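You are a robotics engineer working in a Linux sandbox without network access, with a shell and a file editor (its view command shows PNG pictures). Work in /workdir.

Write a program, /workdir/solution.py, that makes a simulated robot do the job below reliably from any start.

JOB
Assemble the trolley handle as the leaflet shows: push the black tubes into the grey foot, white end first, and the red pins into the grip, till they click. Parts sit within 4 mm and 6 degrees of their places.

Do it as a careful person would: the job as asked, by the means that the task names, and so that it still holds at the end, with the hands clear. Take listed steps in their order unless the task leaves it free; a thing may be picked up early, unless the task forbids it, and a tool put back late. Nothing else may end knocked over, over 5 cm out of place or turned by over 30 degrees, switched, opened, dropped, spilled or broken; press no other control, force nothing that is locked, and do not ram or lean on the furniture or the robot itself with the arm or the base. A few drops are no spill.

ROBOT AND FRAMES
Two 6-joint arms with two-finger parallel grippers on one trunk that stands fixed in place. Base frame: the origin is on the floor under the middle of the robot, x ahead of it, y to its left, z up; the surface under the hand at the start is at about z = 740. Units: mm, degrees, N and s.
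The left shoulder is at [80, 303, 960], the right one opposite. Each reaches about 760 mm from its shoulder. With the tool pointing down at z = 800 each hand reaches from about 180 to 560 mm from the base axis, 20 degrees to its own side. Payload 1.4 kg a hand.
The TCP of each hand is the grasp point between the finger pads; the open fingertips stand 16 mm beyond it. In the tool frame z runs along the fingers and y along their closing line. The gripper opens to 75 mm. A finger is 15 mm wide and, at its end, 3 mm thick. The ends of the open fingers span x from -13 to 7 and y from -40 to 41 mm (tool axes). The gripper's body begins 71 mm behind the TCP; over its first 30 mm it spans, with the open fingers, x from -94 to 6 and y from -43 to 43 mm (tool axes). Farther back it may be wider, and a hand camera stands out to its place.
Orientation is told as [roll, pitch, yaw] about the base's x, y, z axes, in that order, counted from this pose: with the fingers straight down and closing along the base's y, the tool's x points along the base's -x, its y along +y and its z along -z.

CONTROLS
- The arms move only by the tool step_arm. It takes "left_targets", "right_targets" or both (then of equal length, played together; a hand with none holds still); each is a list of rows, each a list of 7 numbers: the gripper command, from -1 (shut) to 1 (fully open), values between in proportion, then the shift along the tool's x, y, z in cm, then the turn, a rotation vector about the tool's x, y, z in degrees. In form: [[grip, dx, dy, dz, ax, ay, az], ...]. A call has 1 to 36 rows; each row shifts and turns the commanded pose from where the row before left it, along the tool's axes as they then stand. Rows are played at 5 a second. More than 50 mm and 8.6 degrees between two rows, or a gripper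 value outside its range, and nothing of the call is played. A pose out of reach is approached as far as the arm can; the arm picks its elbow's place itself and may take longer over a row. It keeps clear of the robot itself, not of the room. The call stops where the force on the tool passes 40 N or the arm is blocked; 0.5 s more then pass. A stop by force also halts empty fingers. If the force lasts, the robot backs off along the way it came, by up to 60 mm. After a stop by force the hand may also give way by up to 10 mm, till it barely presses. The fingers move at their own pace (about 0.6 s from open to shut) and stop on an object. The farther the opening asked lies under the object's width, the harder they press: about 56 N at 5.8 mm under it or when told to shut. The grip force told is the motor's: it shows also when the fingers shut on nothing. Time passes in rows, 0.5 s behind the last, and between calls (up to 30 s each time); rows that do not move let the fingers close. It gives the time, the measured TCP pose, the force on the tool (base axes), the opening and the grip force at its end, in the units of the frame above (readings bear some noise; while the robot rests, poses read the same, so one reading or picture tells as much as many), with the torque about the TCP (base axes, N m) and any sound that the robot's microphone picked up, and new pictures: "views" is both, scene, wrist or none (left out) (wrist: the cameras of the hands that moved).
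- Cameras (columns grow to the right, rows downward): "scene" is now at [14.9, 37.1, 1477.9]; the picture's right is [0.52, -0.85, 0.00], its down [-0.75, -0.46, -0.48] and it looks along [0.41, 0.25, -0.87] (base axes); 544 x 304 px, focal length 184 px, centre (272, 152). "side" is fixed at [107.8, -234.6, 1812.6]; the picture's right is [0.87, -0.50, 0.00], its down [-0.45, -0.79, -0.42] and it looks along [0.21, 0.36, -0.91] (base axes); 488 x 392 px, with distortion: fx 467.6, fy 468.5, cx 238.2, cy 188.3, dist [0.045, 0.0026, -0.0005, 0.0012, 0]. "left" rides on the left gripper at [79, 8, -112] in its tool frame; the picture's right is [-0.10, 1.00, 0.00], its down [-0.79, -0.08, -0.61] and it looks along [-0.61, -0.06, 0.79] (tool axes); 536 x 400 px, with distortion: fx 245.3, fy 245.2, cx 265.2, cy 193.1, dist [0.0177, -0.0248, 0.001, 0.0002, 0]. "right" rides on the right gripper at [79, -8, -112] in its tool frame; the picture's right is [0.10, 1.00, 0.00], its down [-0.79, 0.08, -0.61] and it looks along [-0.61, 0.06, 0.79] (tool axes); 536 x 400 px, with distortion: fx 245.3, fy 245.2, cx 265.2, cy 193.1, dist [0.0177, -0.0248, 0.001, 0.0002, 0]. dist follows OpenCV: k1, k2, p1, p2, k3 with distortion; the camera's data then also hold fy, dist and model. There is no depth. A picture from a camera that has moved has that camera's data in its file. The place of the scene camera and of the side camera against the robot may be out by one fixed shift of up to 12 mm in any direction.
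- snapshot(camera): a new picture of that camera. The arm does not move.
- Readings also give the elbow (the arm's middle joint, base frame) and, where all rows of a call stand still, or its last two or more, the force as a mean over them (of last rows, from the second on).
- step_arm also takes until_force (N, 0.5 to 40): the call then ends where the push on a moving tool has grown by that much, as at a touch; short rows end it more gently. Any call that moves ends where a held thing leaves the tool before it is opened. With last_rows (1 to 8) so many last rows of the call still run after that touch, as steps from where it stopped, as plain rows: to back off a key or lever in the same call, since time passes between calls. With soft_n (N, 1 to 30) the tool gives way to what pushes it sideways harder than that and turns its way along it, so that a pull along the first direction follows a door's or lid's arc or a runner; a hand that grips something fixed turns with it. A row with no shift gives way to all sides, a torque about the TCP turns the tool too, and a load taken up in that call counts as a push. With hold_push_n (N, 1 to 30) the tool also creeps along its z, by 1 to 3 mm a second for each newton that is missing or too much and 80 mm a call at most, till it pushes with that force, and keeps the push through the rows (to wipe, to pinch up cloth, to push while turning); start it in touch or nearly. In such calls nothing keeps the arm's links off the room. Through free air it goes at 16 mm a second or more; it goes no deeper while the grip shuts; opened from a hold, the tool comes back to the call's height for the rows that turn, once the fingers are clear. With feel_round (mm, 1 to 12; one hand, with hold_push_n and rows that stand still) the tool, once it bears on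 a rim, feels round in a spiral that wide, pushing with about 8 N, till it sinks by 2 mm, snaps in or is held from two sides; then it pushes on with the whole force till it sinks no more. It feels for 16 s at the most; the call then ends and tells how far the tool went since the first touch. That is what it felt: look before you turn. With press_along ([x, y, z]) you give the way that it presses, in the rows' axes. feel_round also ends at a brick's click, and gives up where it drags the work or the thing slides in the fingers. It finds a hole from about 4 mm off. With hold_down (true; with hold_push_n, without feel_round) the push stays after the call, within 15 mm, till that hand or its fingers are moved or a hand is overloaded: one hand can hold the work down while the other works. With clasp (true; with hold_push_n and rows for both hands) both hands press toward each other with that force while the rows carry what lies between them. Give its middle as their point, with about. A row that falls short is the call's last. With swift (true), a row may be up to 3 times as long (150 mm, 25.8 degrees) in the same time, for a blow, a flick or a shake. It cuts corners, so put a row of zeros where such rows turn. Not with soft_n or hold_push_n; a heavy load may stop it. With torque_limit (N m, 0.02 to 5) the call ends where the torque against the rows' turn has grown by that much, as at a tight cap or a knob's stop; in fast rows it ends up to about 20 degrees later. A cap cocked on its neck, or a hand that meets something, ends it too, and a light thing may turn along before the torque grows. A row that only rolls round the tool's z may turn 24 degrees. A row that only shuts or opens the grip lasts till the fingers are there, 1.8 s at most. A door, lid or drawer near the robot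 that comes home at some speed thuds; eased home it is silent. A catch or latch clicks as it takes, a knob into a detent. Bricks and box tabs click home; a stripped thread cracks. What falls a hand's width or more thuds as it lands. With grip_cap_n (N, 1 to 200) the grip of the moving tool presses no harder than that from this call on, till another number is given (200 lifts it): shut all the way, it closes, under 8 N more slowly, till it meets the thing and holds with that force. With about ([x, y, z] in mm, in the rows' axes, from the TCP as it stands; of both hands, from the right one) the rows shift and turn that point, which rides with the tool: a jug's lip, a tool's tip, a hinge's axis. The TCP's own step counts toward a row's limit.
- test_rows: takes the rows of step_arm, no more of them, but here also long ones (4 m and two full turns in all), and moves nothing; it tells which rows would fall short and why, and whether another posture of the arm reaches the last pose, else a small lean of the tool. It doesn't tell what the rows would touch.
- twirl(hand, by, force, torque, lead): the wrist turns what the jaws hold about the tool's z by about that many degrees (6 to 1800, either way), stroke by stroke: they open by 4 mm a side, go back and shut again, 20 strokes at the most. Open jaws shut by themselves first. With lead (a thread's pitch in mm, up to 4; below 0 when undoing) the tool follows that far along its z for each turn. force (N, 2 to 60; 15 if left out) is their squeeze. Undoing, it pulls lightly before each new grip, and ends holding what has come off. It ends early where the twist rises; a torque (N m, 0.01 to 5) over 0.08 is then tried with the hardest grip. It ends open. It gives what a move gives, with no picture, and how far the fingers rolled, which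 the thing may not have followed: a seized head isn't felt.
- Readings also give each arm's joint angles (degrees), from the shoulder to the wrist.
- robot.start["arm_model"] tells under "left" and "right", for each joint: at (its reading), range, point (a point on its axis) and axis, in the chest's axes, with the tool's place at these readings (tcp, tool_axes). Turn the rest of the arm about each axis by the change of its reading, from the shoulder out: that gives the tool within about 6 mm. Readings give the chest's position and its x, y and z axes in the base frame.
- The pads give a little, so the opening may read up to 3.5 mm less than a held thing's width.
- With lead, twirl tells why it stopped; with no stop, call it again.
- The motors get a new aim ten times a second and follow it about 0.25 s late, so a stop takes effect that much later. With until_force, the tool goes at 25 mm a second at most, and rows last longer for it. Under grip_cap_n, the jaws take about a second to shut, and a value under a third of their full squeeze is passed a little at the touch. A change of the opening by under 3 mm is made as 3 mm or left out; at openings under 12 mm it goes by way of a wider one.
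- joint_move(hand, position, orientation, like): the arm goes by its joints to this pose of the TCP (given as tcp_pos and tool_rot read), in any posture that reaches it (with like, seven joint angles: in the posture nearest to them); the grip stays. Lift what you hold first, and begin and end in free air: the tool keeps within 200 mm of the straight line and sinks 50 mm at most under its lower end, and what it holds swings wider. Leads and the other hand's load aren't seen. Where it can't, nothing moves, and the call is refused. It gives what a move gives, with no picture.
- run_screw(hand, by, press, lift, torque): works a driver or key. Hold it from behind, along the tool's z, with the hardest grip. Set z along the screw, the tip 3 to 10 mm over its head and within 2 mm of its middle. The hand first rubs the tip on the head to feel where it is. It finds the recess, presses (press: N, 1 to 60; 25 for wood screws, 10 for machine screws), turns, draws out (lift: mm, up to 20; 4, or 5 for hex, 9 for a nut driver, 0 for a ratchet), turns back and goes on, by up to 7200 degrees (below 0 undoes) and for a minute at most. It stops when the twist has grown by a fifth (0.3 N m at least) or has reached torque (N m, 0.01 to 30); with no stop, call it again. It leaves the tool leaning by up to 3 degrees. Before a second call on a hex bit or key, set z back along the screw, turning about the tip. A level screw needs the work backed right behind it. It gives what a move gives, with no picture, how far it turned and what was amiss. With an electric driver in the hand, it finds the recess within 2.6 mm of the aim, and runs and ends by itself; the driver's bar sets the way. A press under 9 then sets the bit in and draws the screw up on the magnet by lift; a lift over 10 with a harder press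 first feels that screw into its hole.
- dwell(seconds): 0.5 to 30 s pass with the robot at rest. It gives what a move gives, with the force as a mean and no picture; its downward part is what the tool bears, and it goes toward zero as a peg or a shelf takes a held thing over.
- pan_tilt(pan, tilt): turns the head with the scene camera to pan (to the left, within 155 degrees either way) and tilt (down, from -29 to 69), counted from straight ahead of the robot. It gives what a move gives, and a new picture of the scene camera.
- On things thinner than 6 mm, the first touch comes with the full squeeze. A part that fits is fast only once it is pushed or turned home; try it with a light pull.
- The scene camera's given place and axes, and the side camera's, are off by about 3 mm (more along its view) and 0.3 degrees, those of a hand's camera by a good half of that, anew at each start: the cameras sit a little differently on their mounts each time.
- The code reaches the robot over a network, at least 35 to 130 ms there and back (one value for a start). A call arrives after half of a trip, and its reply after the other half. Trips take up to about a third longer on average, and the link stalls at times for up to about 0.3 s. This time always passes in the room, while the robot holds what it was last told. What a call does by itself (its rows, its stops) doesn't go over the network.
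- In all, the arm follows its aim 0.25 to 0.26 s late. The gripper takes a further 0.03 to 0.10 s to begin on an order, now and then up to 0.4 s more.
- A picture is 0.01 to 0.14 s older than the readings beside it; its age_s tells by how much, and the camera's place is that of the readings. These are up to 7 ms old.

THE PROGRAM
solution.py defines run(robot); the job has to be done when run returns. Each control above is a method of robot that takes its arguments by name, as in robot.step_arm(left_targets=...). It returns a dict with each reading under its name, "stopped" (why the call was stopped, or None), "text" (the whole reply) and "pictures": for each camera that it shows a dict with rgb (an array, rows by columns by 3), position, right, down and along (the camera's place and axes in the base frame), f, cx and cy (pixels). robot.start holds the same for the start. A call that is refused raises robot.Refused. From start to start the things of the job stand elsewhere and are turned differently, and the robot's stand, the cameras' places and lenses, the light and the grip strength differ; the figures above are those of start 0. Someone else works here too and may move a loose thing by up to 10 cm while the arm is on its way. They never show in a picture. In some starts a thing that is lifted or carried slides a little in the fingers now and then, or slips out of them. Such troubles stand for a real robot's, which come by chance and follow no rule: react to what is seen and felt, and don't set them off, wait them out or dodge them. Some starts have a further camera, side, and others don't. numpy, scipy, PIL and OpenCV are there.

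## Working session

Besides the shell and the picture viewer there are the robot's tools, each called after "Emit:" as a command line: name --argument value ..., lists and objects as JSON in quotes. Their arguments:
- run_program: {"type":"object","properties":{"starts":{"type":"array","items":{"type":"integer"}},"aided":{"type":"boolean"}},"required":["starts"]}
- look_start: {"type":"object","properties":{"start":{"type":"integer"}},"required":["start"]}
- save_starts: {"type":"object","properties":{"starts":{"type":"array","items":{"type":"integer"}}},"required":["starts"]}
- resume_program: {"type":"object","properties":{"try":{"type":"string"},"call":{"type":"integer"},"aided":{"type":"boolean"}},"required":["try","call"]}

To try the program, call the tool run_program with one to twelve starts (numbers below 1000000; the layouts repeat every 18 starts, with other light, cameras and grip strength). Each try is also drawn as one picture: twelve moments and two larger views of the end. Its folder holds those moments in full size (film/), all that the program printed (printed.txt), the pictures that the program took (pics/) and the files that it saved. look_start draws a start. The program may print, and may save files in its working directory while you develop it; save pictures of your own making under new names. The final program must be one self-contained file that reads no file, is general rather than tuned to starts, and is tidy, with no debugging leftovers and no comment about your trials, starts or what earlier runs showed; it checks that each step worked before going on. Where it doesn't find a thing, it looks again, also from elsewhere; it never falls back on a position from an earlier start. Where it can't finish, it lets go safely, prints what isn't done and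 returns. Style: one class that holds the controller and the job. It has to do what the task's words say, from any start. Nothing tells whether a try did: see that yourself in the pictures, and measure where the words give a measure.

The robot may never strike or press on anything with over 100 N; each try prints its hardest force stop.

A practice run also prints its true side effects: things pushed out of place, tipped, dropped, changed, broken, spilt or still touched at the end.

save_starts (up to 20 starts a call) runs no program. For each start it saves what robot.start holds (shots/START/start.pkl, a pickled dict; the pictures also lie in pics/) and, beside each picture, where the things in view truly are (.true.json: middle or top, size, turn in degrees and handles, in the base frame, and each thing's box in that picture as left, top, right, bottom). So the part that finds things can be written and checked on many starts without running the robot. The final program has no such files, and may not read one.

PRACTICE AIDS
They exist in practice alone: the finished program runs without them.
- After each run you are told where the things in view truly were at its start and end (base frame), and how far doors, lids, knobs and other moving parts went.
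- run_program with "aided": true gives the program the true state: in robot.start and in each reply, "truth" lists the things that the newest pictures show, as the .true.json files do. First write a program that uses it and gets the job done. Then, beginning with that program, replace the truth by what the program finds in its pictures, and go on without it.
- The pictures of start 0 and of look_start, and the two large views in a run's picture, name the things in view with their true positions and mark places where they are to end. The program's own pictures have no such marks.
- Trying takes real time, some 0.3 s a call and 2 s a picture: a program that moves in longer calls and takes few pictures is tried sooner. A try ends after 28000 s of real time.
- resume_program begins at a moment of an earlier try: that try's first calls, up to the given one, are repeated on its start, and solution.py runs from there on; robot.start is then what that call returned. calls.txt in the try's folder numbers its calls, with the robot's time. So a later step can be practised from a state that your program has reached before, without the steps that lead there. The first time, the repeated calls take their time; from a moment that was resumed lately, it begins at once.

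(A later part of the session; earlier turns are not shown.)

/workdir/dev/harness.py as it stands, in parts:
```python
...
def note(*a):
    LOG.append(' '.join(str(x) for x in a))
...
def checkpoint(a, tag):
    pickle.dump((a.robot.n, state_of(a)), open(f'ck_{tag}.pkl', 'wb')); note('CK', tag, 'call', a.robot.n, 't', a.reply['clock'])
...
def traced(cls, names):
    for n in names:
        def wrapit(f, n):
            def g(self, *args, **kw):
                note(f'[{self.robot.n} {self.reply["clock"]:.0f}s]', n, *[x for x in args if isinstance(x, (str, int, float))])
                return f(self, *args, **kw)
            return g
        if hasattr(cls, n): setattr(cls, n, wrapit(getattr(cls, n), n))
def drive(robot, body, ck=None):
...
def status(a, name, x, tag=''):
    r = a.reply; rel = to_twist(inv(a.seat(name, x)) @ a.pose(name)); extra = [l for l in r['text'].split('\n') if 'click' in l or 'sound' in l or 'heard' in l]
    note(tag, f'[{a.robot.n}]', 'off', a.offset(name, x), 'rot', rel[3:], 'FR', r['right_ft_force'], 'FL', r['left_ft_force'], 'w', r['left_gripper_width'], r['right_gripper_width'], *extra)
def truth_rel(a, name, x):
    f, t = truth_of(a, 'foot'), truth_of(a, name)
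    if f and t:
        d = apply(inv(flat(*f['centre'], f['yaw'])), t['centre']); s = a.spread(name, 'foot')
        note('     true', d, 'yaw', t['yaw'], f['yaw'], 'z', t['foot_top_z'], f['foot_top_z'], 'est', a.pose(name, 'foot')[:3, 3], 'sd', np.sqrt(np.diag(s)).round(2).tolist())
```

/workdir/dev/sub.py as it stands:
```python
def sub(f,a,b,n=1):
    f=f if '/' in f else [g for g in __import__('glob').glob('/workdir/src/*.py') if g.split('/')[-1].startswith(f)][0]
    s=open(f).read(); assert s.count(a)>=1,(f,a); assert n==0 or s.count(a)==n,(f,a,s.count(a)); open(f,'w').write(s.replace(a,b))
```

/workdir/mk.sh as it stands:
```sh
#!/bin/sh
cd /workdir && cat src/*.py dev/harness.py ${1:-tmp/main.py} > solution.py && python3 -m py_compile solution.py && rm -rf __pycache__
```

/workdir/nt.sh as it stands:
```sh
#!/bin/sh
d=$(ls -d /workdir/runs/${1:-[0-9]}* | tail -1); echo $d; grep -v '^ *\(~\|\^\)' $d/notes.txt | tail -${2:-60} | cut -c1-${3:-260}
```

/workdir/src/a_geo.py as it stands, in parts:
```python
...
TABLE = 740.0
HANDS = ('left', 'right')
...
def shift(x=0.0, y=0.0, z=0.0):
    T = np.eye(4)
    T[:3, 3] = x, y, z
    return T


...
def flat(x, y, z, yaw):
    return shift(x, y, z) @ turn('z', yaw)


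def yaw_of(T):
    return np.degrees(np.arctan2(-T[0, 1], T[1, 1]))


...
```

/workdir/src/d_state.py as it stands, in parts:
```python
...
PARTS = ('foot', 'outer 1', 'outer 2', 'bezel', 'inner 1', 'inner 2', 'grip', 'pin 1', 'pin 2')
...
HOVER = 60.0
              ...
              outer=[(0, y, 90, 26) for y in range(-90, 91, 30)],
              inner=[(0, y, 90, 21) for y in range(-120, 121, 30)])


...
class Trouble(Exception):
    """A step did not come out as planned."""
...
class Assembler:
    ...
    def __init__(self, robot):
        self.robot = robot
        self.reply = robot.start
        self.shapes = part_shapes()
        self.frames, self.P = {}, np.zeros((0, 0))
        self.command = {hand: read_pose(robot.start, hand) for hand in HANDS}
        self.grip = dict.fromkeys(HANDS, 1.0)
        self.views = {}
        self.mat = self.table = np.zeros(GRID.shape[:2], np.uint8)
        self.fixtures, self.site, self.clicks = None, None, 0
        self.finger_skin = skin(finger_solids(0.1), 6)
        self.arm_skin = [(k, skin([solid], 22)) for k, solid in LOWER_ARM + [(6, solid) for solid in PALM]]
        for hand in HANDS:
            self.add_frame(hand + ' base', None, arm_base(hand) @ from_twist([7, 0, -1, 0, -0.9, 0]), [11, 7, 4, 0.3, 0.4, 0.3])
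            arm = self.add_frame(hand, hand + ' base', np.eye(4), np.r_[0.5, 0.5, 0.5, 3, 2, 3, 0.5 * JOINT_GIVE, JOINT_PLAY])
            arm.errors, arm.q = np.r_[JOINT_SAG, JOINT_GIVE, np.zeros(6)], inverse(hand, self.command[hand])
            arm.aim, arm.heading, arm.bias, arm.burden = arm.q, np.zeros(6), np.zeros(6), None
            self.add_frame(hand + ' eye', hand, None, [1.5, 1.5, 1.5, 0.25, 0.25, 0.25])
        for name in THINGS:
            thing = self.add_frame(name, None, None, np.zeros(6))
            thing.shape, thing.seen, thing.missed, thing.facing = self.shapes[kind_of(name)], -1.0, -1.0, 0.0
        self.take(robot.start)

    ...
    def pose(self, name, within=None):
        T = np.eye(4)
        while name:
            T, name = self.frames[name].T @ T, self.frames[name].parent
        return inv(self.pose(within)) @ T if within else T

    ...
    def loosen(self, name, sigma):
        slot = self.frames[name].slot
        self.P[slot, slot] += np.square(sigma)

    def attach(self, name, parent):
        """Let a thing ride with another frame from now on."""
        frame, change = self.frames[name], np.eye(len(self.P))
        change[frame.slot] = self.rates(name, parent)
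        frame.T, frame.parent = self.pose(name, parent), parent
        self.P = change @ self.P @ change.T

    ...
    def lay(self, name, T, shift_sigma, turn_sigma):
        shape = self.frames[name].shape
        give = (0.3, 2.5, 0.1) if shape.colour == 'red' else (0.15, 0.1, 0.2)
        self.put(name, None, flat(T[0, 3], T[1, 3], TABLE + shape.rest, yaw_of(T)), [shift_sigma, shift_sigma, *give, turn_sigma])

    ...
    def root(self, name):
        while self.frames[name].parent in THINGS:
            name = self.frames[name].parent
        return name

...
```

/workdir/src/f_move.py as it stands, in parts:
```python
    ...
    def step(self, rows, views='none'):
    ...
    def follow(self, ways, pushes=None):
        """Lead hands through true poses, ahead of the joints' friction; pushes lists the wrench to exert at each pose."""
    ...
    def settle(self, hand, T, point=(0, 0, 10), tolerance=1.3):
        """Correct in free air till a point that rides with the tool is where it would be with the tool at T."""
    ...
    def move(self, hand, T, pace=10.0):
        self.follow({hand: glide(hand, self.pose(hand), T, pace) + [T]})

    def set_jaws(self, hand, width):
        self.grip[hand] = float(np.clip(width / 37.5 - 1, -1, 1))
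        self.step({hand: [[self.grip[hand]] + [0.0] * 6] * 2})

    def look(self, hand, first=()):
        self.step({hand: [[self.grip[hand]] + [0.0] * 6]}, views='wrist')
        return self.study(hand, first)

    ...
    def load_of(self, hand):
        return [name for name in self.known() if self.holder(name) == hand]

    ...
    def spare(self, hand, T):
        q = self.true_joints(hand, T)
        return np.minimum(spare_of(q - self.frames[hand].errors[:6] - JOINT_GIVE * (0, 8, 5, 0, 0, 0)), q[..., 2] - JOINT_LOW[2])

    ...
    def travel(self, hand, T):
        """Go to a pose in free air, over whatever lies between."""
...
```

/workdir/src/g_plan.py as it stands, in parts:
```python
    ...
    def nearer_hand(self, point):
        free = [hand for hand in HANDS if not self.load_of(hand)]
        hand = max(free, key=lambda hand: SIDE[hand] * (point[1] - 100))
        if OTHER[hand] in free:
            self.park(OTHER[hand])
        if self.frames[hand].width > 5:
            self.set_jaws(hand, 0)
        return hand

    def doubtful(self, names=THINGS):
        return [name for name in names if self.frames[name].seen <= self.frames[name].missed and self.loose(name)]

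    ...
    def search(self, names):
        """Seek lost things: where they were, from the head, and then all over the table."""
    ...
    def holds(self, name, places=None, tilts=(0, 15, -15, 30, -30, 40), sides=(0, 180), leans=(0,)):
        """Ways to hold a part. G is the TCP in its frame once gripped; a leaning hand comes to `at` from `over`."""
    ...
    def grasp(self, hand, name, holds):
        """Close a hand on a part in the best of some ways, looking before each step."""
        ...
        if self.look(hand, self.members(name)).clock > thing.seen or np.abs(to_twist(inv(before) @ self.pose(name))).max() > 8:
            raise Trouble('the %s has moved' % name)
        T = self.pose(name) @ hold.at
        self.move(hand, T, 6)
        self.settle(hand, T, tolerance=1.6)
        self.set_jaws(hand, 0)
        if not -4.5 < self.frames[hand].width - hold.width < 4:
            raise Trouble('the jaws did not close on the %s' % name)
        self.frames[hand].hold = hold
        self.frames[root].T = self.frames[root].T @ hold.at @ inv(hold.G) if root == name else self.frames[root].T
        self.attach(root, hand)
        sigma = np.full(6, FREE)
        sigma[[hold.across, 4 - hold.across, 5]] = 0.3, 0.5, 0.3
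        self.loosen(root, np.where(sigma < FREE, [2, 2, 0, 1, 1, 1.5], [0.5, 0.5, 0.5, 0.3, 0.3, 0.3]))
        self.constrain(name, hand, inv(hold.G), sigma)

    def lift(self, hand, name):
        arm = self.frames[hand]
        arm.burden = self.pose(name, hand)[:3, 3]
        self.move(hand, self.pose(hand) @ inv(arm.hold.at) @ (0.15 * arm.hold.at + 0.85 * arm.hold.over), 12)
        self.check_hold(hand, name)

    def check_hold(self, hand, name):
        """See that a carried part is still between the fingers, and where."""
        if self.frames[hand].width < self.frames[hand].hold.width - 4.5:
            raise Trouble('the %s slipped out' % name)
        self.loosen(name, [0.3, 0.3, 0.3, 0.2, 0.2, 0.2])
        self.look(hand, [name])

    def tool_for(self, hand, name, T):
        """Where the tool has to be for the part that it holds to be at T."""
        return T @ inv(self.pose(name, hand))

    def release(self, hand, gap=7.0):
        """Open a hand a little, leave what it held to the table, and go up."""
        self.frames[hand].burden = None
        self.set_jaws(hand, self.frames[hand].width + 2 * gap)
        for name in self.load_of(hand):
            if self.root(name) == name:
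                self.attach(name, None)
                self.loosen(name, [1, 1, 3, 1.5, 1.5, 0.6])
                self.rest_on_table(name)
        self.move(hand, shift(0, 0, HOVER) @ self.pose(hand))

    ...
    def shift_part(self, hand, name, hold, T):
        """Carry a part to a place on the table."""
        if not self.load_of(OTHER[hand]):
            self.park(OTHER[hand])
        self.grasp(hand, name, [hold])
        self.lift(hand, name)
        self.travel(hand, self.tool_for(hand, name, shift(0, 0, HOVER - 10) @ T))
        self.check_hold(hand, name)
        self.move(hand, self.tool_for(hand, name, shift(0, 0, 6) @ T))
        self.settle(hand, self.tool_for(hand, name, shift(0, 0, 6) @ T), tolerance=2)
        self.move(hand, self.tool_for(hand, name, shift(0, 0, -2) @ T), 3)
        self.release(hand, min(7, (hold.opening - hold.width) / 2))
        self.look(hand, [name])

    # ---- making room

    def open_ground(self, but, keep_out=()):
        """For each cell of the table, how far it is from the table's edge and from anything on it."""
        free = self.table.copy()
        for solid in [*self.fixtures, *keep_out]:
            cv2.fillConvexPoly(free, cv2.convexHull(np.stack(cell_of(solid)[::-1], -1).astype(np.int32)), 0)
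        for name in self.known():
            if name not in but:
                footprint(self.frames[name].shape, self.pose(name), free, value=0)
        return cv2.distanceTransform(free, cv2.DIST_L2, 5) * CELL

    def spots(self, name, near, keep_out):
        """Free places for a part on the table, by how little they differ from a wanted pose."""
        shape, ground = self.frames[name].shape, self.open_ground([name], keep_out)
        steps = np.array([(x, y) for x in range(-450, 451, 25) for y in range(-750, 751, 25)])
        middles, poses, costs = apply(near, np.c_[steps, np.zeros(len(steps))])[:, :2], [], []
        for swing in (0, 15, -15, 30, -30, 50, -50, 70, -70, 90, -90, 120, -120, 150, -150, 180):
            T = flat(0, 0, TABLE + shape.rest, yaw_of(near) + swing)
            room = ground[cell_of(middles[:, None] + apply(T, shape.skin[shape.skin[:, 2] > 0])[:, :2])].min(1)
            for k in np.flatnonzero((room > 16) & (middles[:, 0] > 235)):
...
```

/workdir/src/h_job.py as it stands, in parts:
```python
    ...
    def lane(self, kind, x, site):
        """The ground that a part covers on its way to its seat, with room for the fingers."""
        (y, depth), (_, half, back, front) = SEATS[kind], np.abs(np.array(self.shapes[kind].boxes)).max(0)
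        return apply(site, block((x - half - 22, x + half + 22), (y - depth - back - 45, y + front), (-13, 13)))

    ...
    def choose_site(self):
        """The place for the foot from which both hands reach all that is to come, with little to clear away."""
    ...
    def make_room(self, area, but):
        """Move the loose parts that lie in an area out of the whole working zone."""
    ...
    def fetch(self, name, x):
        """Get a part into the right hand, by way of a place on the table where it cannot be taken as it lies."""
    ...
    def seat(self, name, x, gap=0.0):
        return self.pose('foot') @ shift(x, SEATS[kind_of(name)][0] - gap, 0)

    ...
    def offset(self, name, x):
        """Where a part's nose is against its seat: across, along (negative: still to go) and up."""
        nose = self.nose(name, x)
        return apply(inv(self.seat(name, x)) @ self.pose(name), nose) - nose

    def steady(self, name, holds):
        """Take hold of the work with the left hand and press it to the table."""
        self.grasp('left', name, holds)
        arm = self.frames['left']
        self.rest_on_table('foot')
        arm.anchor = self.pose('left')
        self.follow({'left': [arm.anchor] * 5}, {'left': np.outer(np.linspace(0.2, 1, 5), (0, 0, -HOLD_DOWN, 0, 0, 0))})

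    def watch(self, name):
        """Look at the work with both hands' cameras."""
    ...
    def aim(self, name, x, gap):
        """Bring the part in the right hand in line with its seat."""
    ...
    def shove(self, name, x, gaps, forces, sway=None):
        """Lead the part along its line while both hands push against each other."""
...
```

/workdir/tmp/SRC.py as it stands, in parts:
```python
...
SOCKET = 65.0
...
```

View /workdir/runs/018_start0/film.png

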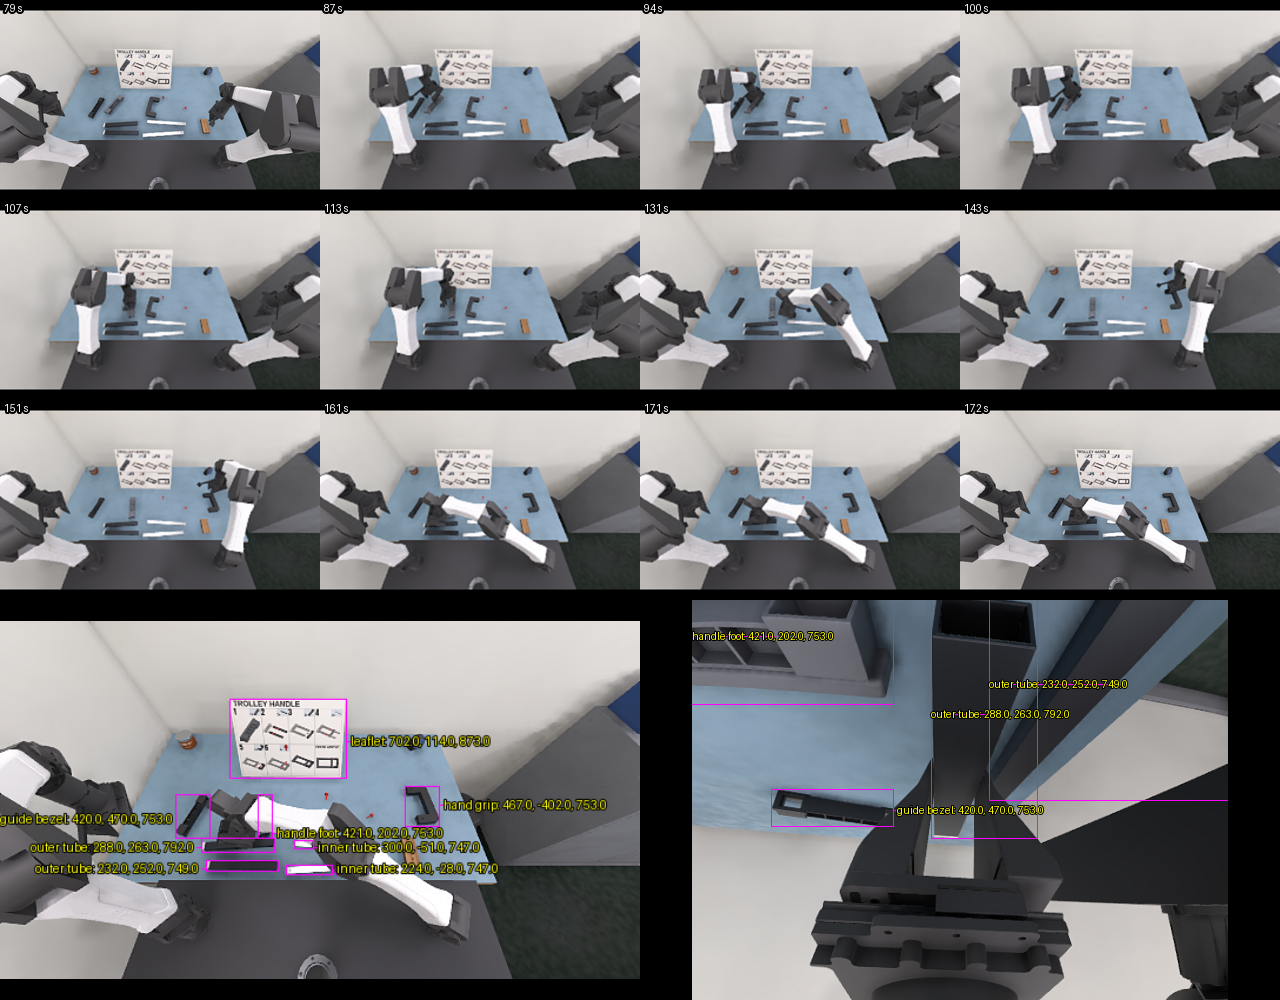

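View /workdir/tmp/leaf.png

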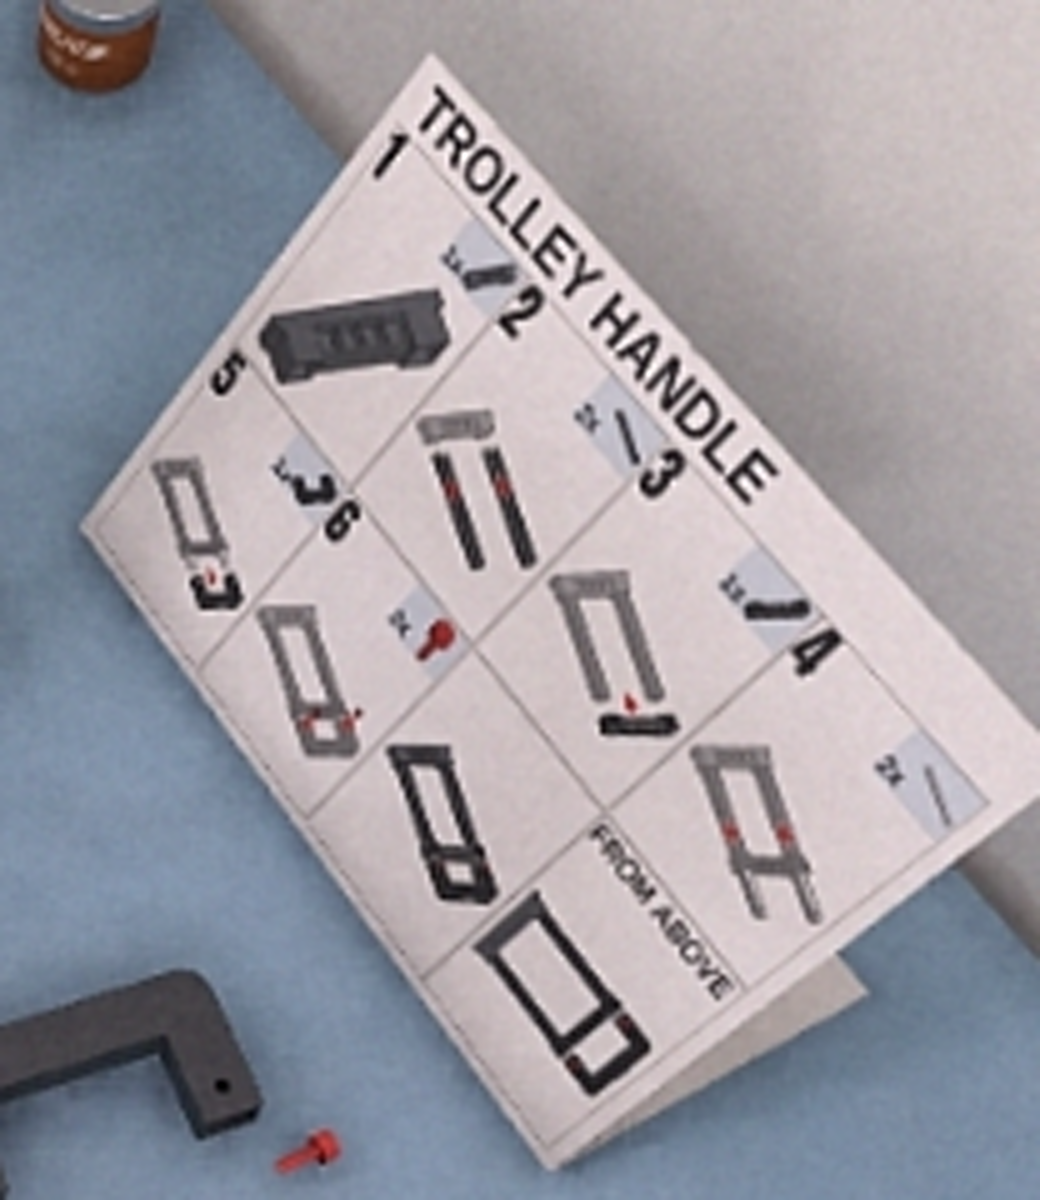

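```bash
cd /workdir && ./nt.sh 018 40; ./nt.sh 019 30; cat shots/0/pics/*scene*.true.json | head -c 3500
```

```text
/workdir/runs/018_start0
site [420. 210. 753.] 5.0
[26 80s] relocate foot
[26 80s] shift_part left foot
[28 84s] grasp left foot
[39 98s] lift left foot
[47 110s] release left 7
CK foot call 50 t 114.0
[50 114s] relocate grip
[50 114s] shift_part right grip
[52 118s] grasp right grip
[60 132s] lift right grip
[67 148s] release right 7
CK room call 70 t 152.0
[70 152s] fetch outer 1 -65.0
[71 152s] grasp right outer 1
[81 169s] lift right outer 1
CK fetched call 83 t 172.2
cpu 6
CK end call 83 t 172.2
/workdir/runs/019_start0
[87 179s] grasp left foot
Traceback (most recent call last):
  File "solution.py", line 1542, in drive
    body(a)
  File "solution.py", line 1562, in body
    a.steady('foot', a.holds('foot', [(-30, 2.85, 0, 34.3)], (0,)))
  File "solution.py", line 1451, in steady
    self.grasp('left', name, holds)
  File "solution.py", line 1530, in g
    return f(self, *args, **kw)
  File "solution.py", line 1243, in grasp
    raise Trouble('the %s is not where it was' % name)
<run_path>.Trouble: the foot is not where it was

cpu 2
CK end call 90 t 183.2
{"time_s": 0.0, "things": [{"name": "handle foot", "centre": [447.0, 342.0, 753.0], "size": [176.0, 26.0, 40.0], "yaw": -30.0, "tilt": 90, "foot_top_z": [740.0, 766.0], "box": [245, 118, 280, 140]}, {"name": "guide bezel", "centre": [420.0, 470.0, 753.0], "size": [168.0, 26.0, 30.0], "yaw": -15.0, "tilt": 90, "foot_top_z": [740.0, 766.0], "box": [223, 110, 253, 134]}, {"name": "inner tube", "centre": [224.0, -28.0, 747.0], "size": [21.0, 13.0, 270.0], "yaw": 4.0, "tilt": 90, "foot_top_z": [740.0, 753.0], "box": [280, 193, 349, 232]}, {"name": "inner tube", "centre": [300.0, -51.0, 747.0], "size":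 [21.0, 13.0, 270.0], "yaw": -4.0, "tilt": 90, "foot_top_z": [740.0, 753.0], "box": [296, 177, 361, 221]}, {"name": "hand grip", "centre": [427.0, 50.0, 753.0], "size": [81.0, 161.0, 26.0], "yaw": 79.0, "tilt": 0, "foot_top_z": [740.0, 766.0], "box": [300, 144, 336, 181]}, {"name": "outer tube", "centre": [232.0, 252.0, 749.0], "size": [26.0, 18.0, 230.0], "yaw": -1.0, "tilt": 90, "foot_top_z": [740.0, 758.0], "box": [230, 158, 279, 191]}, {"name": "outer tube", "centre": [289.0, 264.0, 749.0], "size": [26.0, 18.0, 230.0], "yaw": 4.0, "tilt": 90, "foot_top_z": [740.0, 758.0], "box": [235, 149, 284, 177]}, {"name": "lock pin", "centre": [417.0, -194.0, 748.0], "size": [15.0, 15.0, 31.0], "yaw": -60.0, "tilt": 93, "foot_top_z": [740.0, 756.0]}, {"name": "lock pin", "centre": [506.0, -32.0, 748.0], "size": [15.0, 15.0, 31.0], "yaw": -4.0, "tilt": 93, "foot_top_z": [740.0, 756.0]}, {"name": "pin block", "centre": [278.0, -315.0, 750.0], "size": [44.0, 96.0, 20.0], "yaw": -90.0, "tilt": 0, "foot_top_z": [740.0, 760.0], "box": [383, 226, 405, 260]}]}
```

```bash
cd /workdir && cat > tmp/ed.py <<'EOF'
exec(open('dev/sub.py').read())
sub('g_','''        self.grasp(hand, name, [hold])
        self.lift(hand, name)
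        self.travel(hand, self.tool_for(hand, name, shift(0, 0, HOVER - 10) @ T))
        self.check_hold(hand, name)
        self.move(hand, self.tool_for(hand, name, shift(0, 0, 6) @ T))
        self.settle(hand, self.tool_for(hand, name, shift(0, 0, 6) @ T), tolerance=2)
        self.move(hand, self.tool_for(hand, name, shift(0, 0, -2) @ T), 3)
        self.release(hand, min(7, (hold.opening - hold.width) / 2))
        self.look(hand, [name])
''','''        self.grasp(hand, name, [hold])
        self.lift(hand, name)
        self.lay_down(hand, name, T)

    def lay_down(self, hand, name, T):
        self.travel(hand, self.tool_for(hand, name, shift(0, 0, HOVER - 10) @ T))
        self.check_hold(hand, name)
        self.move(hand, self.tool_for(hand, name, shift(0, 0, 6) @ T))
        self.settle(hand, self.tool_for(hand, name, shift(0, 0, 6) @ T), tolerance=2)
        self.move(hand, self.tool_for(hand, name, shift(0, 0, -2) @ T), 3)
        self.release(hand)
        self.look(hand, [name])

    def let_go(self, hand):
        """Empty a hand without harm, whatever it was doing, and raise it."""
        arm = self.frames[hand]
        name = next((self.root(name) for name in self.load_of(hand)), None)
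        if name and not self.gripped(hand):
            T = self.pose(name)
            self.attach(name, None)
            self.lay(name, T, 8, 6)
            self.frames[name].missed, arm.burden = self.reply['clock'], None
        elif name and arm.burden is not None:
            T = self.pose(name)
            spots = self.spots(name, flat(T[0, 3], T[1, 3], 0, yaw_of(T)), ())
            for spot in spots[self.spare(hand, spots @ arm.hold.G) > 5][:1]:
                return self.lay_down(hand, name, spot)
        if self.pose(hand)[2, 3] < TABLE + 70:
            self.release(hand)
''')
sub('g_','''        if self.frames[hand].width < self.frames[hand].hold.width - 4.5:
            raise Trouble('the %s slipped out' % name)
        self.loosen(name, [0.3, 0.3, 0.3, 0.2, 0.2, 0.2])
        self.look(hand, [name])
''','''        if not self.gripped(hand):
            raise Trouble('the %s slipped out' % name)
        across = self.frames[hand].hold.across
        self.loosen(name, [0.1, 3, 1.5, 2, 0.2, 0.1] if across == 0 else [3, 0.1, 1.5, 0.2, 2, 0.1])
        if self.look(hand, [name]).clock > self.frames[name].seen:
            raise Trouble('the %s has shifted in the fingers' % name)

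    def gripped(self, hand):
        return self.frames[hand].width > self.frames[hand].hold.width - 4.5
''')
sub('g_','''    def release(self, hand, gap=7.0):
        """Open a hand a little, leave what it held to the table, and go up."""
        self.frames[hand].burden = None
        self.set_jaws(hand, self.frames[hand].width + 2 * gap)
''','''    def release(self, hand):
        """Open a hand a little, leave what it held to the table, and go up."""
        arm = self.frames[hand]
        arm.burden = None
        self.follow({hand: [self.pose(hand)] * 3})
        if self.grip[hand] == -1 and arm.width > 3:
            self.set_jaws(hand, max(arm.width + 8, min(arm.hold.opening, arm.hold.width + 14)))
''')
sub('g_','''        self.set_jaws(hand, 0)
        if not -4.5 < self.frames[hand].width - hold.width < 4:
            raise Trouble('the jaws did not close on the %s' % name)
        self.frames[hand].hold = hold
''','''        self.frames[hand].hold = hold
        self.set_jaws(hand, 0)
        if not -4.5 < self.frames[hand].width - hold.width < 4:
            thing.missed = self.reply['clock']
            raise Trouble('the jaws did not close on the %s' % name)
''')
sub('d_','''              inner=[(0, y, 90, 21) for y in range(-120, 121, 30)])
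''','''              inner=[(0, y, 90, 21) for y in range(-120, 121, 30)],
              pin=[(0, -10.75, 90, 15)])
''')
open('src/i_run.py','w').write('''
    def attempt(self, step, *args):
        """Do a step; after trouble, free the hands, find what has moved, and try again."""
        for tries_left in range(5, -1, -1):
            try:
                if self.troubled:
                    self.recover()
                return step(*args)
            except Trouble as why:
                print('Trouble: %s' % why)
                self.troubled = True
                if not tries_left:
                    raise

    def recover(self):
        for hand in reversed(HANDS):
            self.let_go(hand)
        self.search(self.doubtful(PARTS))
        self.troubled = False
''')
sub('d_','self.fixtures, self.site, self.clicks = None, None, 0','self.fixtures, self.site, self.clicks, self.troubled = None, None, 0, False')
EOF
python3 tmp/ed.py
cat >> dev/harness.py <<'EOF'
_print = print
def print(*a):
    note('PRINT', *a); _print(*a)
EOF
cat > tmp/main.py <<'EOF'
traced(Assembler, ['survey', 'search', 'grasp', 'lift', 'release', 'shift_part', 'overview', 'fetch', 'relocate', 'recover', 'lay_down'])
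def prep(a, name, x):
    a.make_room(a.lane('outer', x, a.pose('foot')), [name])
    a.fetch(name, x)
    a.travel('right', a.tool_for('right', name, shift(0, 0, 45) @ a.seat(name, x, 45)))
    a.check_hold('right', name)
    a.move('right', a.tool_for('right', name, shift(0, 0, 4) @ a.seat(name, x, 45)))
    a.steady('foot', a.holds('foot', [(-30, 2.85, 0, 34.3)], (0,)))
def body(a):
    a.attempt(a.survey); checkpoint(a, 'survey')
    a.choose_site(); note('site', a.site[:3, 3], yaw_of(a.site))
    a.attempt(a.place_foot); checkpoint(a, 'foot')
    name, x = max(('outer 1', 'outer 2'), key=lambda n: a.pose(n)[0, 3]), -SOCKET
    a.attempt(prep, a, name, x)
    a.aim(name, x, 36); status(a, name, x); truth_rel(a, name, x); checkpoint(a, 'aimed')
    a.shove(name, x, np.linspace(35, 18, 9), np.zeros(9)); status(a, name, x)
    a.watch(name); status(a, name, x); truth_rel(a, name, x)
    last = 0
    for F in (1, 2, 4, 7, 10, 14, 18, 23, 28, 34):
        g = -a.offset(name, x)[1]
        a.shove(name, x, np.linspace(g, max(g - 8, 0), 5), np.linspace(last, F, 5)); status(a, name, x, F); last = F
        if F in (4, 14) or a.clicks: a.watch(name); truth_rel(a, name, x)
        if a.clicks: break
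    a.shove(name, x, [-a.offset(name, x)[1]] * 8, np.linspace(last, 0, 8)); status(a, name, x, 0)
    a.watch(name); truth_rel(a, name, x)
    a.release('right'); a.look('right'); truth_rel(a, name, x)
    a.release('left'); a.look('left'); truth_rel(a, name, x)
def run(robot): drive(robot, body)
EOF
./mk.sh
```

```text
(no output)
```

Emit:
run_program --starts '[0,1,2,4]' --aided true

```text
start 0: the program ran to its end; ended at 218 s after 132 calls; force stops 0; side effects: th foot is still touched; th outer1 is still touched; picture: runs/020_start0/film.png
truly, at the start (base frame, mm): handle foot middle [447.0, 342.0, 753.0], turned -30.0 degrees; guide bezel middle [420.0, 470.0, 753.0], turned -15.0 degrees; inner tube middle [224.0, -28.0, 747.0], turned 4.0 degrees; inner tube middle [300.0, -51.0, 747.0], turned -4.0 degrees; hand grip middle [427.0, 50.0, 753.0], turned 79.0 degrees; outer tube middle [232.0, 252.0, 749.0], turned -1.0 degrees; outer tube middle [289.0, 264.0, 749.0], turned 4.0 degrees; lock pin middle [417.0, -194.0, 748.0], turned -60.0 degrees; lock pin middle [506.0, -32.0, 748.0], turned -4.0 degrees; pin block middle [278.0, -315.0, 750.0], turned -90.0 degrees
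truly, at the end (base frame, mm): handle foot middle [422.0, 188.0, 753.0], turned 5.0 degrees; guide bezel middle [420.0, 470.0, 753.0], turned -15.0 degrees; inner tube middle [224.0, -28.0, 747.0], turned 4.0 degrees; inner tube middle [300.0, -51.0, 747.0], turned -4.0 degrees; hand grip middle [470.0, -424.0, 753.0], turned -85.0 degrees; outer tube middle [232.0, 252.0, 749.0], turned -1.0 degrees; outer tube middle [367.0, 75.0, 753.0], turned 5.0 degrees; lock pin middle [417.0, -194.0, 748.0], turned -60.0 degrees; lock pin middle [506.0, -32.0, 748.0], turned -4.0 degrees; leaflet middle [702.0, 114.0, 873.0], turned -91.0 degrees; pin block middle [278.0, -315.0, 750.0], turned -90.0 degrees
orces)],
                ^^^^^^^^^^^^^^^^^^^^^^^^^^^^^^^^^^^^^^^^^^^^^^^^^^^^^^^^^^^^^^^^^^^^^^^^^^^^^
                 'left': [wrench(anchor, point, -force * way) + (0, 0, -HOLD_DOWN, 0, 0, 0) for force in forces]})
                 ^^^^^^^^^^^^^^^^^^^^^^^^^^^^^^^^^^^^^^^^^^^^^^^^^^^^^^^^^^^^^^^^^^^^^^^^^^^^^^^^^^^^^^^^^^^^^^^^^
  File "solution.py", line 1037, in follow
    self.send(paths)
    ~~~~~~~~~^^^^^^^
  File "solution.py", line 1010, in send
    self.step({hand: [rows[hand][i] for i in batch] for hand in paths})
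    ~~~~~~~~~^^^^^^^^^^^^^^^^^^^^^^^^^^^^^^^^^^^^^^^^^^^^^^^^^^^^^^^^^^
  File "solution.py", line 1023, in step
    raise Trouble(why)
<run_path>.Trouble: out of reach

start 1: the program ran to its end; ended at 302 s after 223 calls; force stops 0; side effects: th foot is still touched; th outer1 is still touched; picture: runs/020_start1/film.png
truly, at the start (base frame, mm): handle foot middle [491.0, 398.0, 753.0], turned -16.0 degrees; guide bezel middle [458.0, 533.0, 753.0], turned -6.0 degrees; inner tube middle [297.0, -14.0, 747.0], turned 9.0 degrees; inner tube middle [354.0, -50.0, 747.0], turned 0.0 degrees; hand grip middle [476.0, 44.0, 753.0], turned -93.0 degrees; outer tube middle [288.0, 354.0, 749.0], turned 8.0 degrees; outer tube middle [354.0, 338.0, 749.0], turned 3.0 degrees; lock pin middle [531.0, -208.0, 748.0], turned -173.0 degrees; lock pin middle [412.0, -120.0, 748.0], turned 177.0 degrees; pin block middle [328.0, -265.0, 750.0], turned -90.0 degrees
truly, at the end (base frame, mm): handle foot middle [448.0, 311.0, 754.0], turned -11.0 degrees; guide bezel middle [458.0, 533.0, 753.0], turned -6.0 degrees; inner tube middle [295.0, -15.0, 747.0], turned 9.0 degrees; inner tube middle [611.0, -170.0, 747.0], turned -10.0 degrees; hand grip middle [476.0, 44.0, 753.0], turned -93.0 degrees; outer tube middle [288.0, 354.0, 749.0], turned 8.0 degrees; outer tube middle [361.0, 197.0, 751.0], turned -10.0 degrees; lock pin middle [531.0, -208.0, 748.0], turned -173.0 degrees; lock pin middle [412.0, -120.0, 748.0], turned 177.0 degrees; leaflet middle [730.0, 224.0, 873.0], turned -86.0 degrees; pin block middle [328.0, -265.0, 750.0], turned -90.0 degrees
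Trouble: stopped in row 5 (right hand): the held thing left the tool; the commanded pose is now the measured one
^^^^^^^^^^^^^^^^^^^^
                 'left': [wrench(anchor, point, -force * way) + (0, 0, -HOLD_DOWN, 0, 0, 0) for force in forces]})
                 ^^^^^^^^^^^^^^^^^^^^^^^^^^^^^^^^^^^^^^^^^^^^^^^^^^^^^^^^^^^^^^^^^^^^^^^^^^^^^^^^^^^^^^^^^^^^^^^^^
  File "solution.py", line 1037, in follow
    self.send(paths)
    ~~~~~~~~~^^^^^^^
  File "solution.py", line 1010, in send
    self.step({hand: [rows[hand][i] for i in batch] for hand in paths})
    ~~~~~~~~~^^^^^^^^^^^^^^^^^^^^^^^^^^^^^^^^^^^^^^^^^^^^^^^^^^^^^^^^^^
  File "solution.py", line 1023, in step
    raise Trouble(why)
<run_path>.Trouble: stopped in row 5 (right hand): the arm was blocked; the commanded pose is now the measured one

start 2: the program ran to its end; ended at 280 s after 186 calls; force stops 0; side effects: th foot is still touched; th outer1 is still touched; picture: runs/020_start2/film.png
truly, at the start (base frame, mm): handle foot middle [543.0, 220.0, 753.0], turned 22.0 degrees; guide bezel middle [651.0, 332.0, 753.0], turned 16.0 degrees; inner tube middle [343.0, -202.0, 747.0], turned 4.0 degrees; inner tube middle [511.0, -90.0, 747.0], turned -2.0 degrees; hand grip middle [594.0, -425.0, 753.0], turned 122.0 degrees; outer tube middle [320.0, 194.0, 749.0], turned -2.0 degrees; outer tube middle [409.0, 244.0, 749.0], turned 2.0 degrees; lock pin middle [571.0, -194.0, 748.0], turned -114.0 degrees; lock pin middle [452.0, -325.0, 748.0], turned 159.0 degrees; pin block middle [378.0, -415.0, 750.0], turned -90.0 degrees
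truly, at the end (base frame, mm): handle foot middle [457.0, 224.0, 754.0], turned -6.0 degrees; guide bezel middle [651.0, 332.0, 753.0], turned 16.0 degrees; inner tube middle [343.0, -202.0, 747.0], turned 4.0 degrees; inner tube middle [511.0, -90.0, 747.0], turned -2.0 degrees; hand grip middle [594.0, -425.0, 753.0], turned 122.0 degrees; outer tube middle [320.0, 194.0, 749.0], turned -2.0 degrees; outer tube middle [380.0, 114.0, 752.0], turned -6.0 degrees; lock pin middle [571.0, -194.0, 748.0], turned -114.0 degrees; lock pin middle [452.0, -325.0, 748.0], turned 159.0 degrees; leaflet middle [817.0, 43.0, 873.0], turned -103.0 degrees
Trouble: stopped in row 6 (left hand): the arm was blocked; the commanded pose is now the measured one
Trouble: stopped in row 5 (left hand): the arm was blocked; the commanded pose is now the measured one
^^^^^^^^^^^^^^^^^^^^
                 'left': [wrench(anchor, point, -force * way) + (0, 0, -HOLD_DOWN, 0, 0, 0) for force in forces]})
                 ^^^^^^^^^^^^^^^^^^^^^^^^^^^^^^^^^^^^^^^^^^^^^^^^^^^^^^^^^^^^^^^^^^^^^^^^^^^^^^^^^^^^^^^^^^^^^^^^^
  File "solution.py", line 1037, in follow
    self.send(paths)
    ~~~~~~~~~^^^^^^^
  File "solution.py", line 1010, in send
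    self.step({hand: [rows[hand][i] for i in batch] for hand in paths})
    ~~~~~~~~~^^^^^^^^^^^^^^^^^^^^^^^^^^^^^^^^^^^^^^^^^^^^^^^^^^^^^^^^^^
  File "solution.py", line 1023, in step
    raise Trouble(why)
<run_path>.Trouble: stopped in row 5 (right hand): the arm was blocked; the commanded pose is now the measured one

start 4: the program ran to its end; ended at 347 s after 260 calls; force stops 0; side effects: th foot is still touched; th outer0 is still touched; picture: runs/020_start4/film.png
truly, at the start (base frame, mm): handle foot middle [569.0, 263.0, 753.0], turned 0.0 degrees; guide bezel middle [467.0, 373.0, 753.0], turned 35.0 degrees; inner tube middle [311.0, -28.0, 747.0], turned 2.0 degrees; inner tube middle [474.0, -84.0, 747.0], turned -3.0 degrees; hand grip middle [586.0, -345.0, 753.0], turned -2.0 degrees; outer tube middle [323.0, 251.0, 749.0], turned 6.0 degrees; outer tube middle [405.0, 179.0, 749.0], turned -8.0 degrees; lock pin middle [451.0, -367.0, 748.0], turned -13.0 degrees; lock pin middle [599.0, -72.0, 748.0], turned -10.0 degrees; pin block middle [378.0, -315.0, 750.0], turned -90.0 degrees
truly, at the end (base frame, mm): handle foot middle [411.0, 278.0, 754.0], turned -2.0 degrees; guide bezel middle [517.0, 372.0, 753.0], turned 0.0 degrees; inner tube middle [509.0, -428.0, 747.0], turned 0.0 degrees; inner tube middle [474.0, -84.0, 747.0], turned -3.0 degrees; hand grip middle [586.0, -345.0, 753.0], turned -2.0 degrees; outer tube middle [343.0, 151.0, 751.0], turned -1.0 degrees; outer tube middle [380.0, 505.0, 749.0], turned 0.0 degrees; lock pin middle [451.0, -367.0, 748.0], turned -13.0 degrees; lock pin middle [599.0, -72.0, 748.0], turned -10.0 degrees; pin block middle [378.0, -315.0, 750.0], turned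 -90.0 degrees; leaflet middle [786.0, 188.0, 873.0], turned -87.0 degrees
^^^^^^^^^^^^^^^^^^^^
                 'left': [wrench(anchor, point, -force * way) + (0, 0, -HOLD_DOWN, 0, 0, 0) for force in forces]})
                 ^^^^^^^^^^^^^^^^^^^^^^^^^^^^^^^^^^^^^^^^^^^^^^^^^^^^^^^^^^^^^^^^^^^^^^^^^^^^^^^^^^^^^^^^^^^^^^^^^
  File "solution.py", line 1037, in follow
    self.send(paths)
    ~~~~~~~~~^^^^^^^
  File "solution.py", line 1010, in send
    self.step({hand: [rows[hand][i] for i in batch] for hand in paths})
    ~~~~~~~~~^^^^^^^^^^^^^^^^^^^^^^^^^^^^^^^^^^^^^^^^^^^^^^^^^^^^^^^^^^
  File "solution.py", line 1023, in step
    raise Trouble(why)
<run_path>.Trouble: stopped in row 5 (right hand): the arm was blocked; the commanded pose is now the measured one
```

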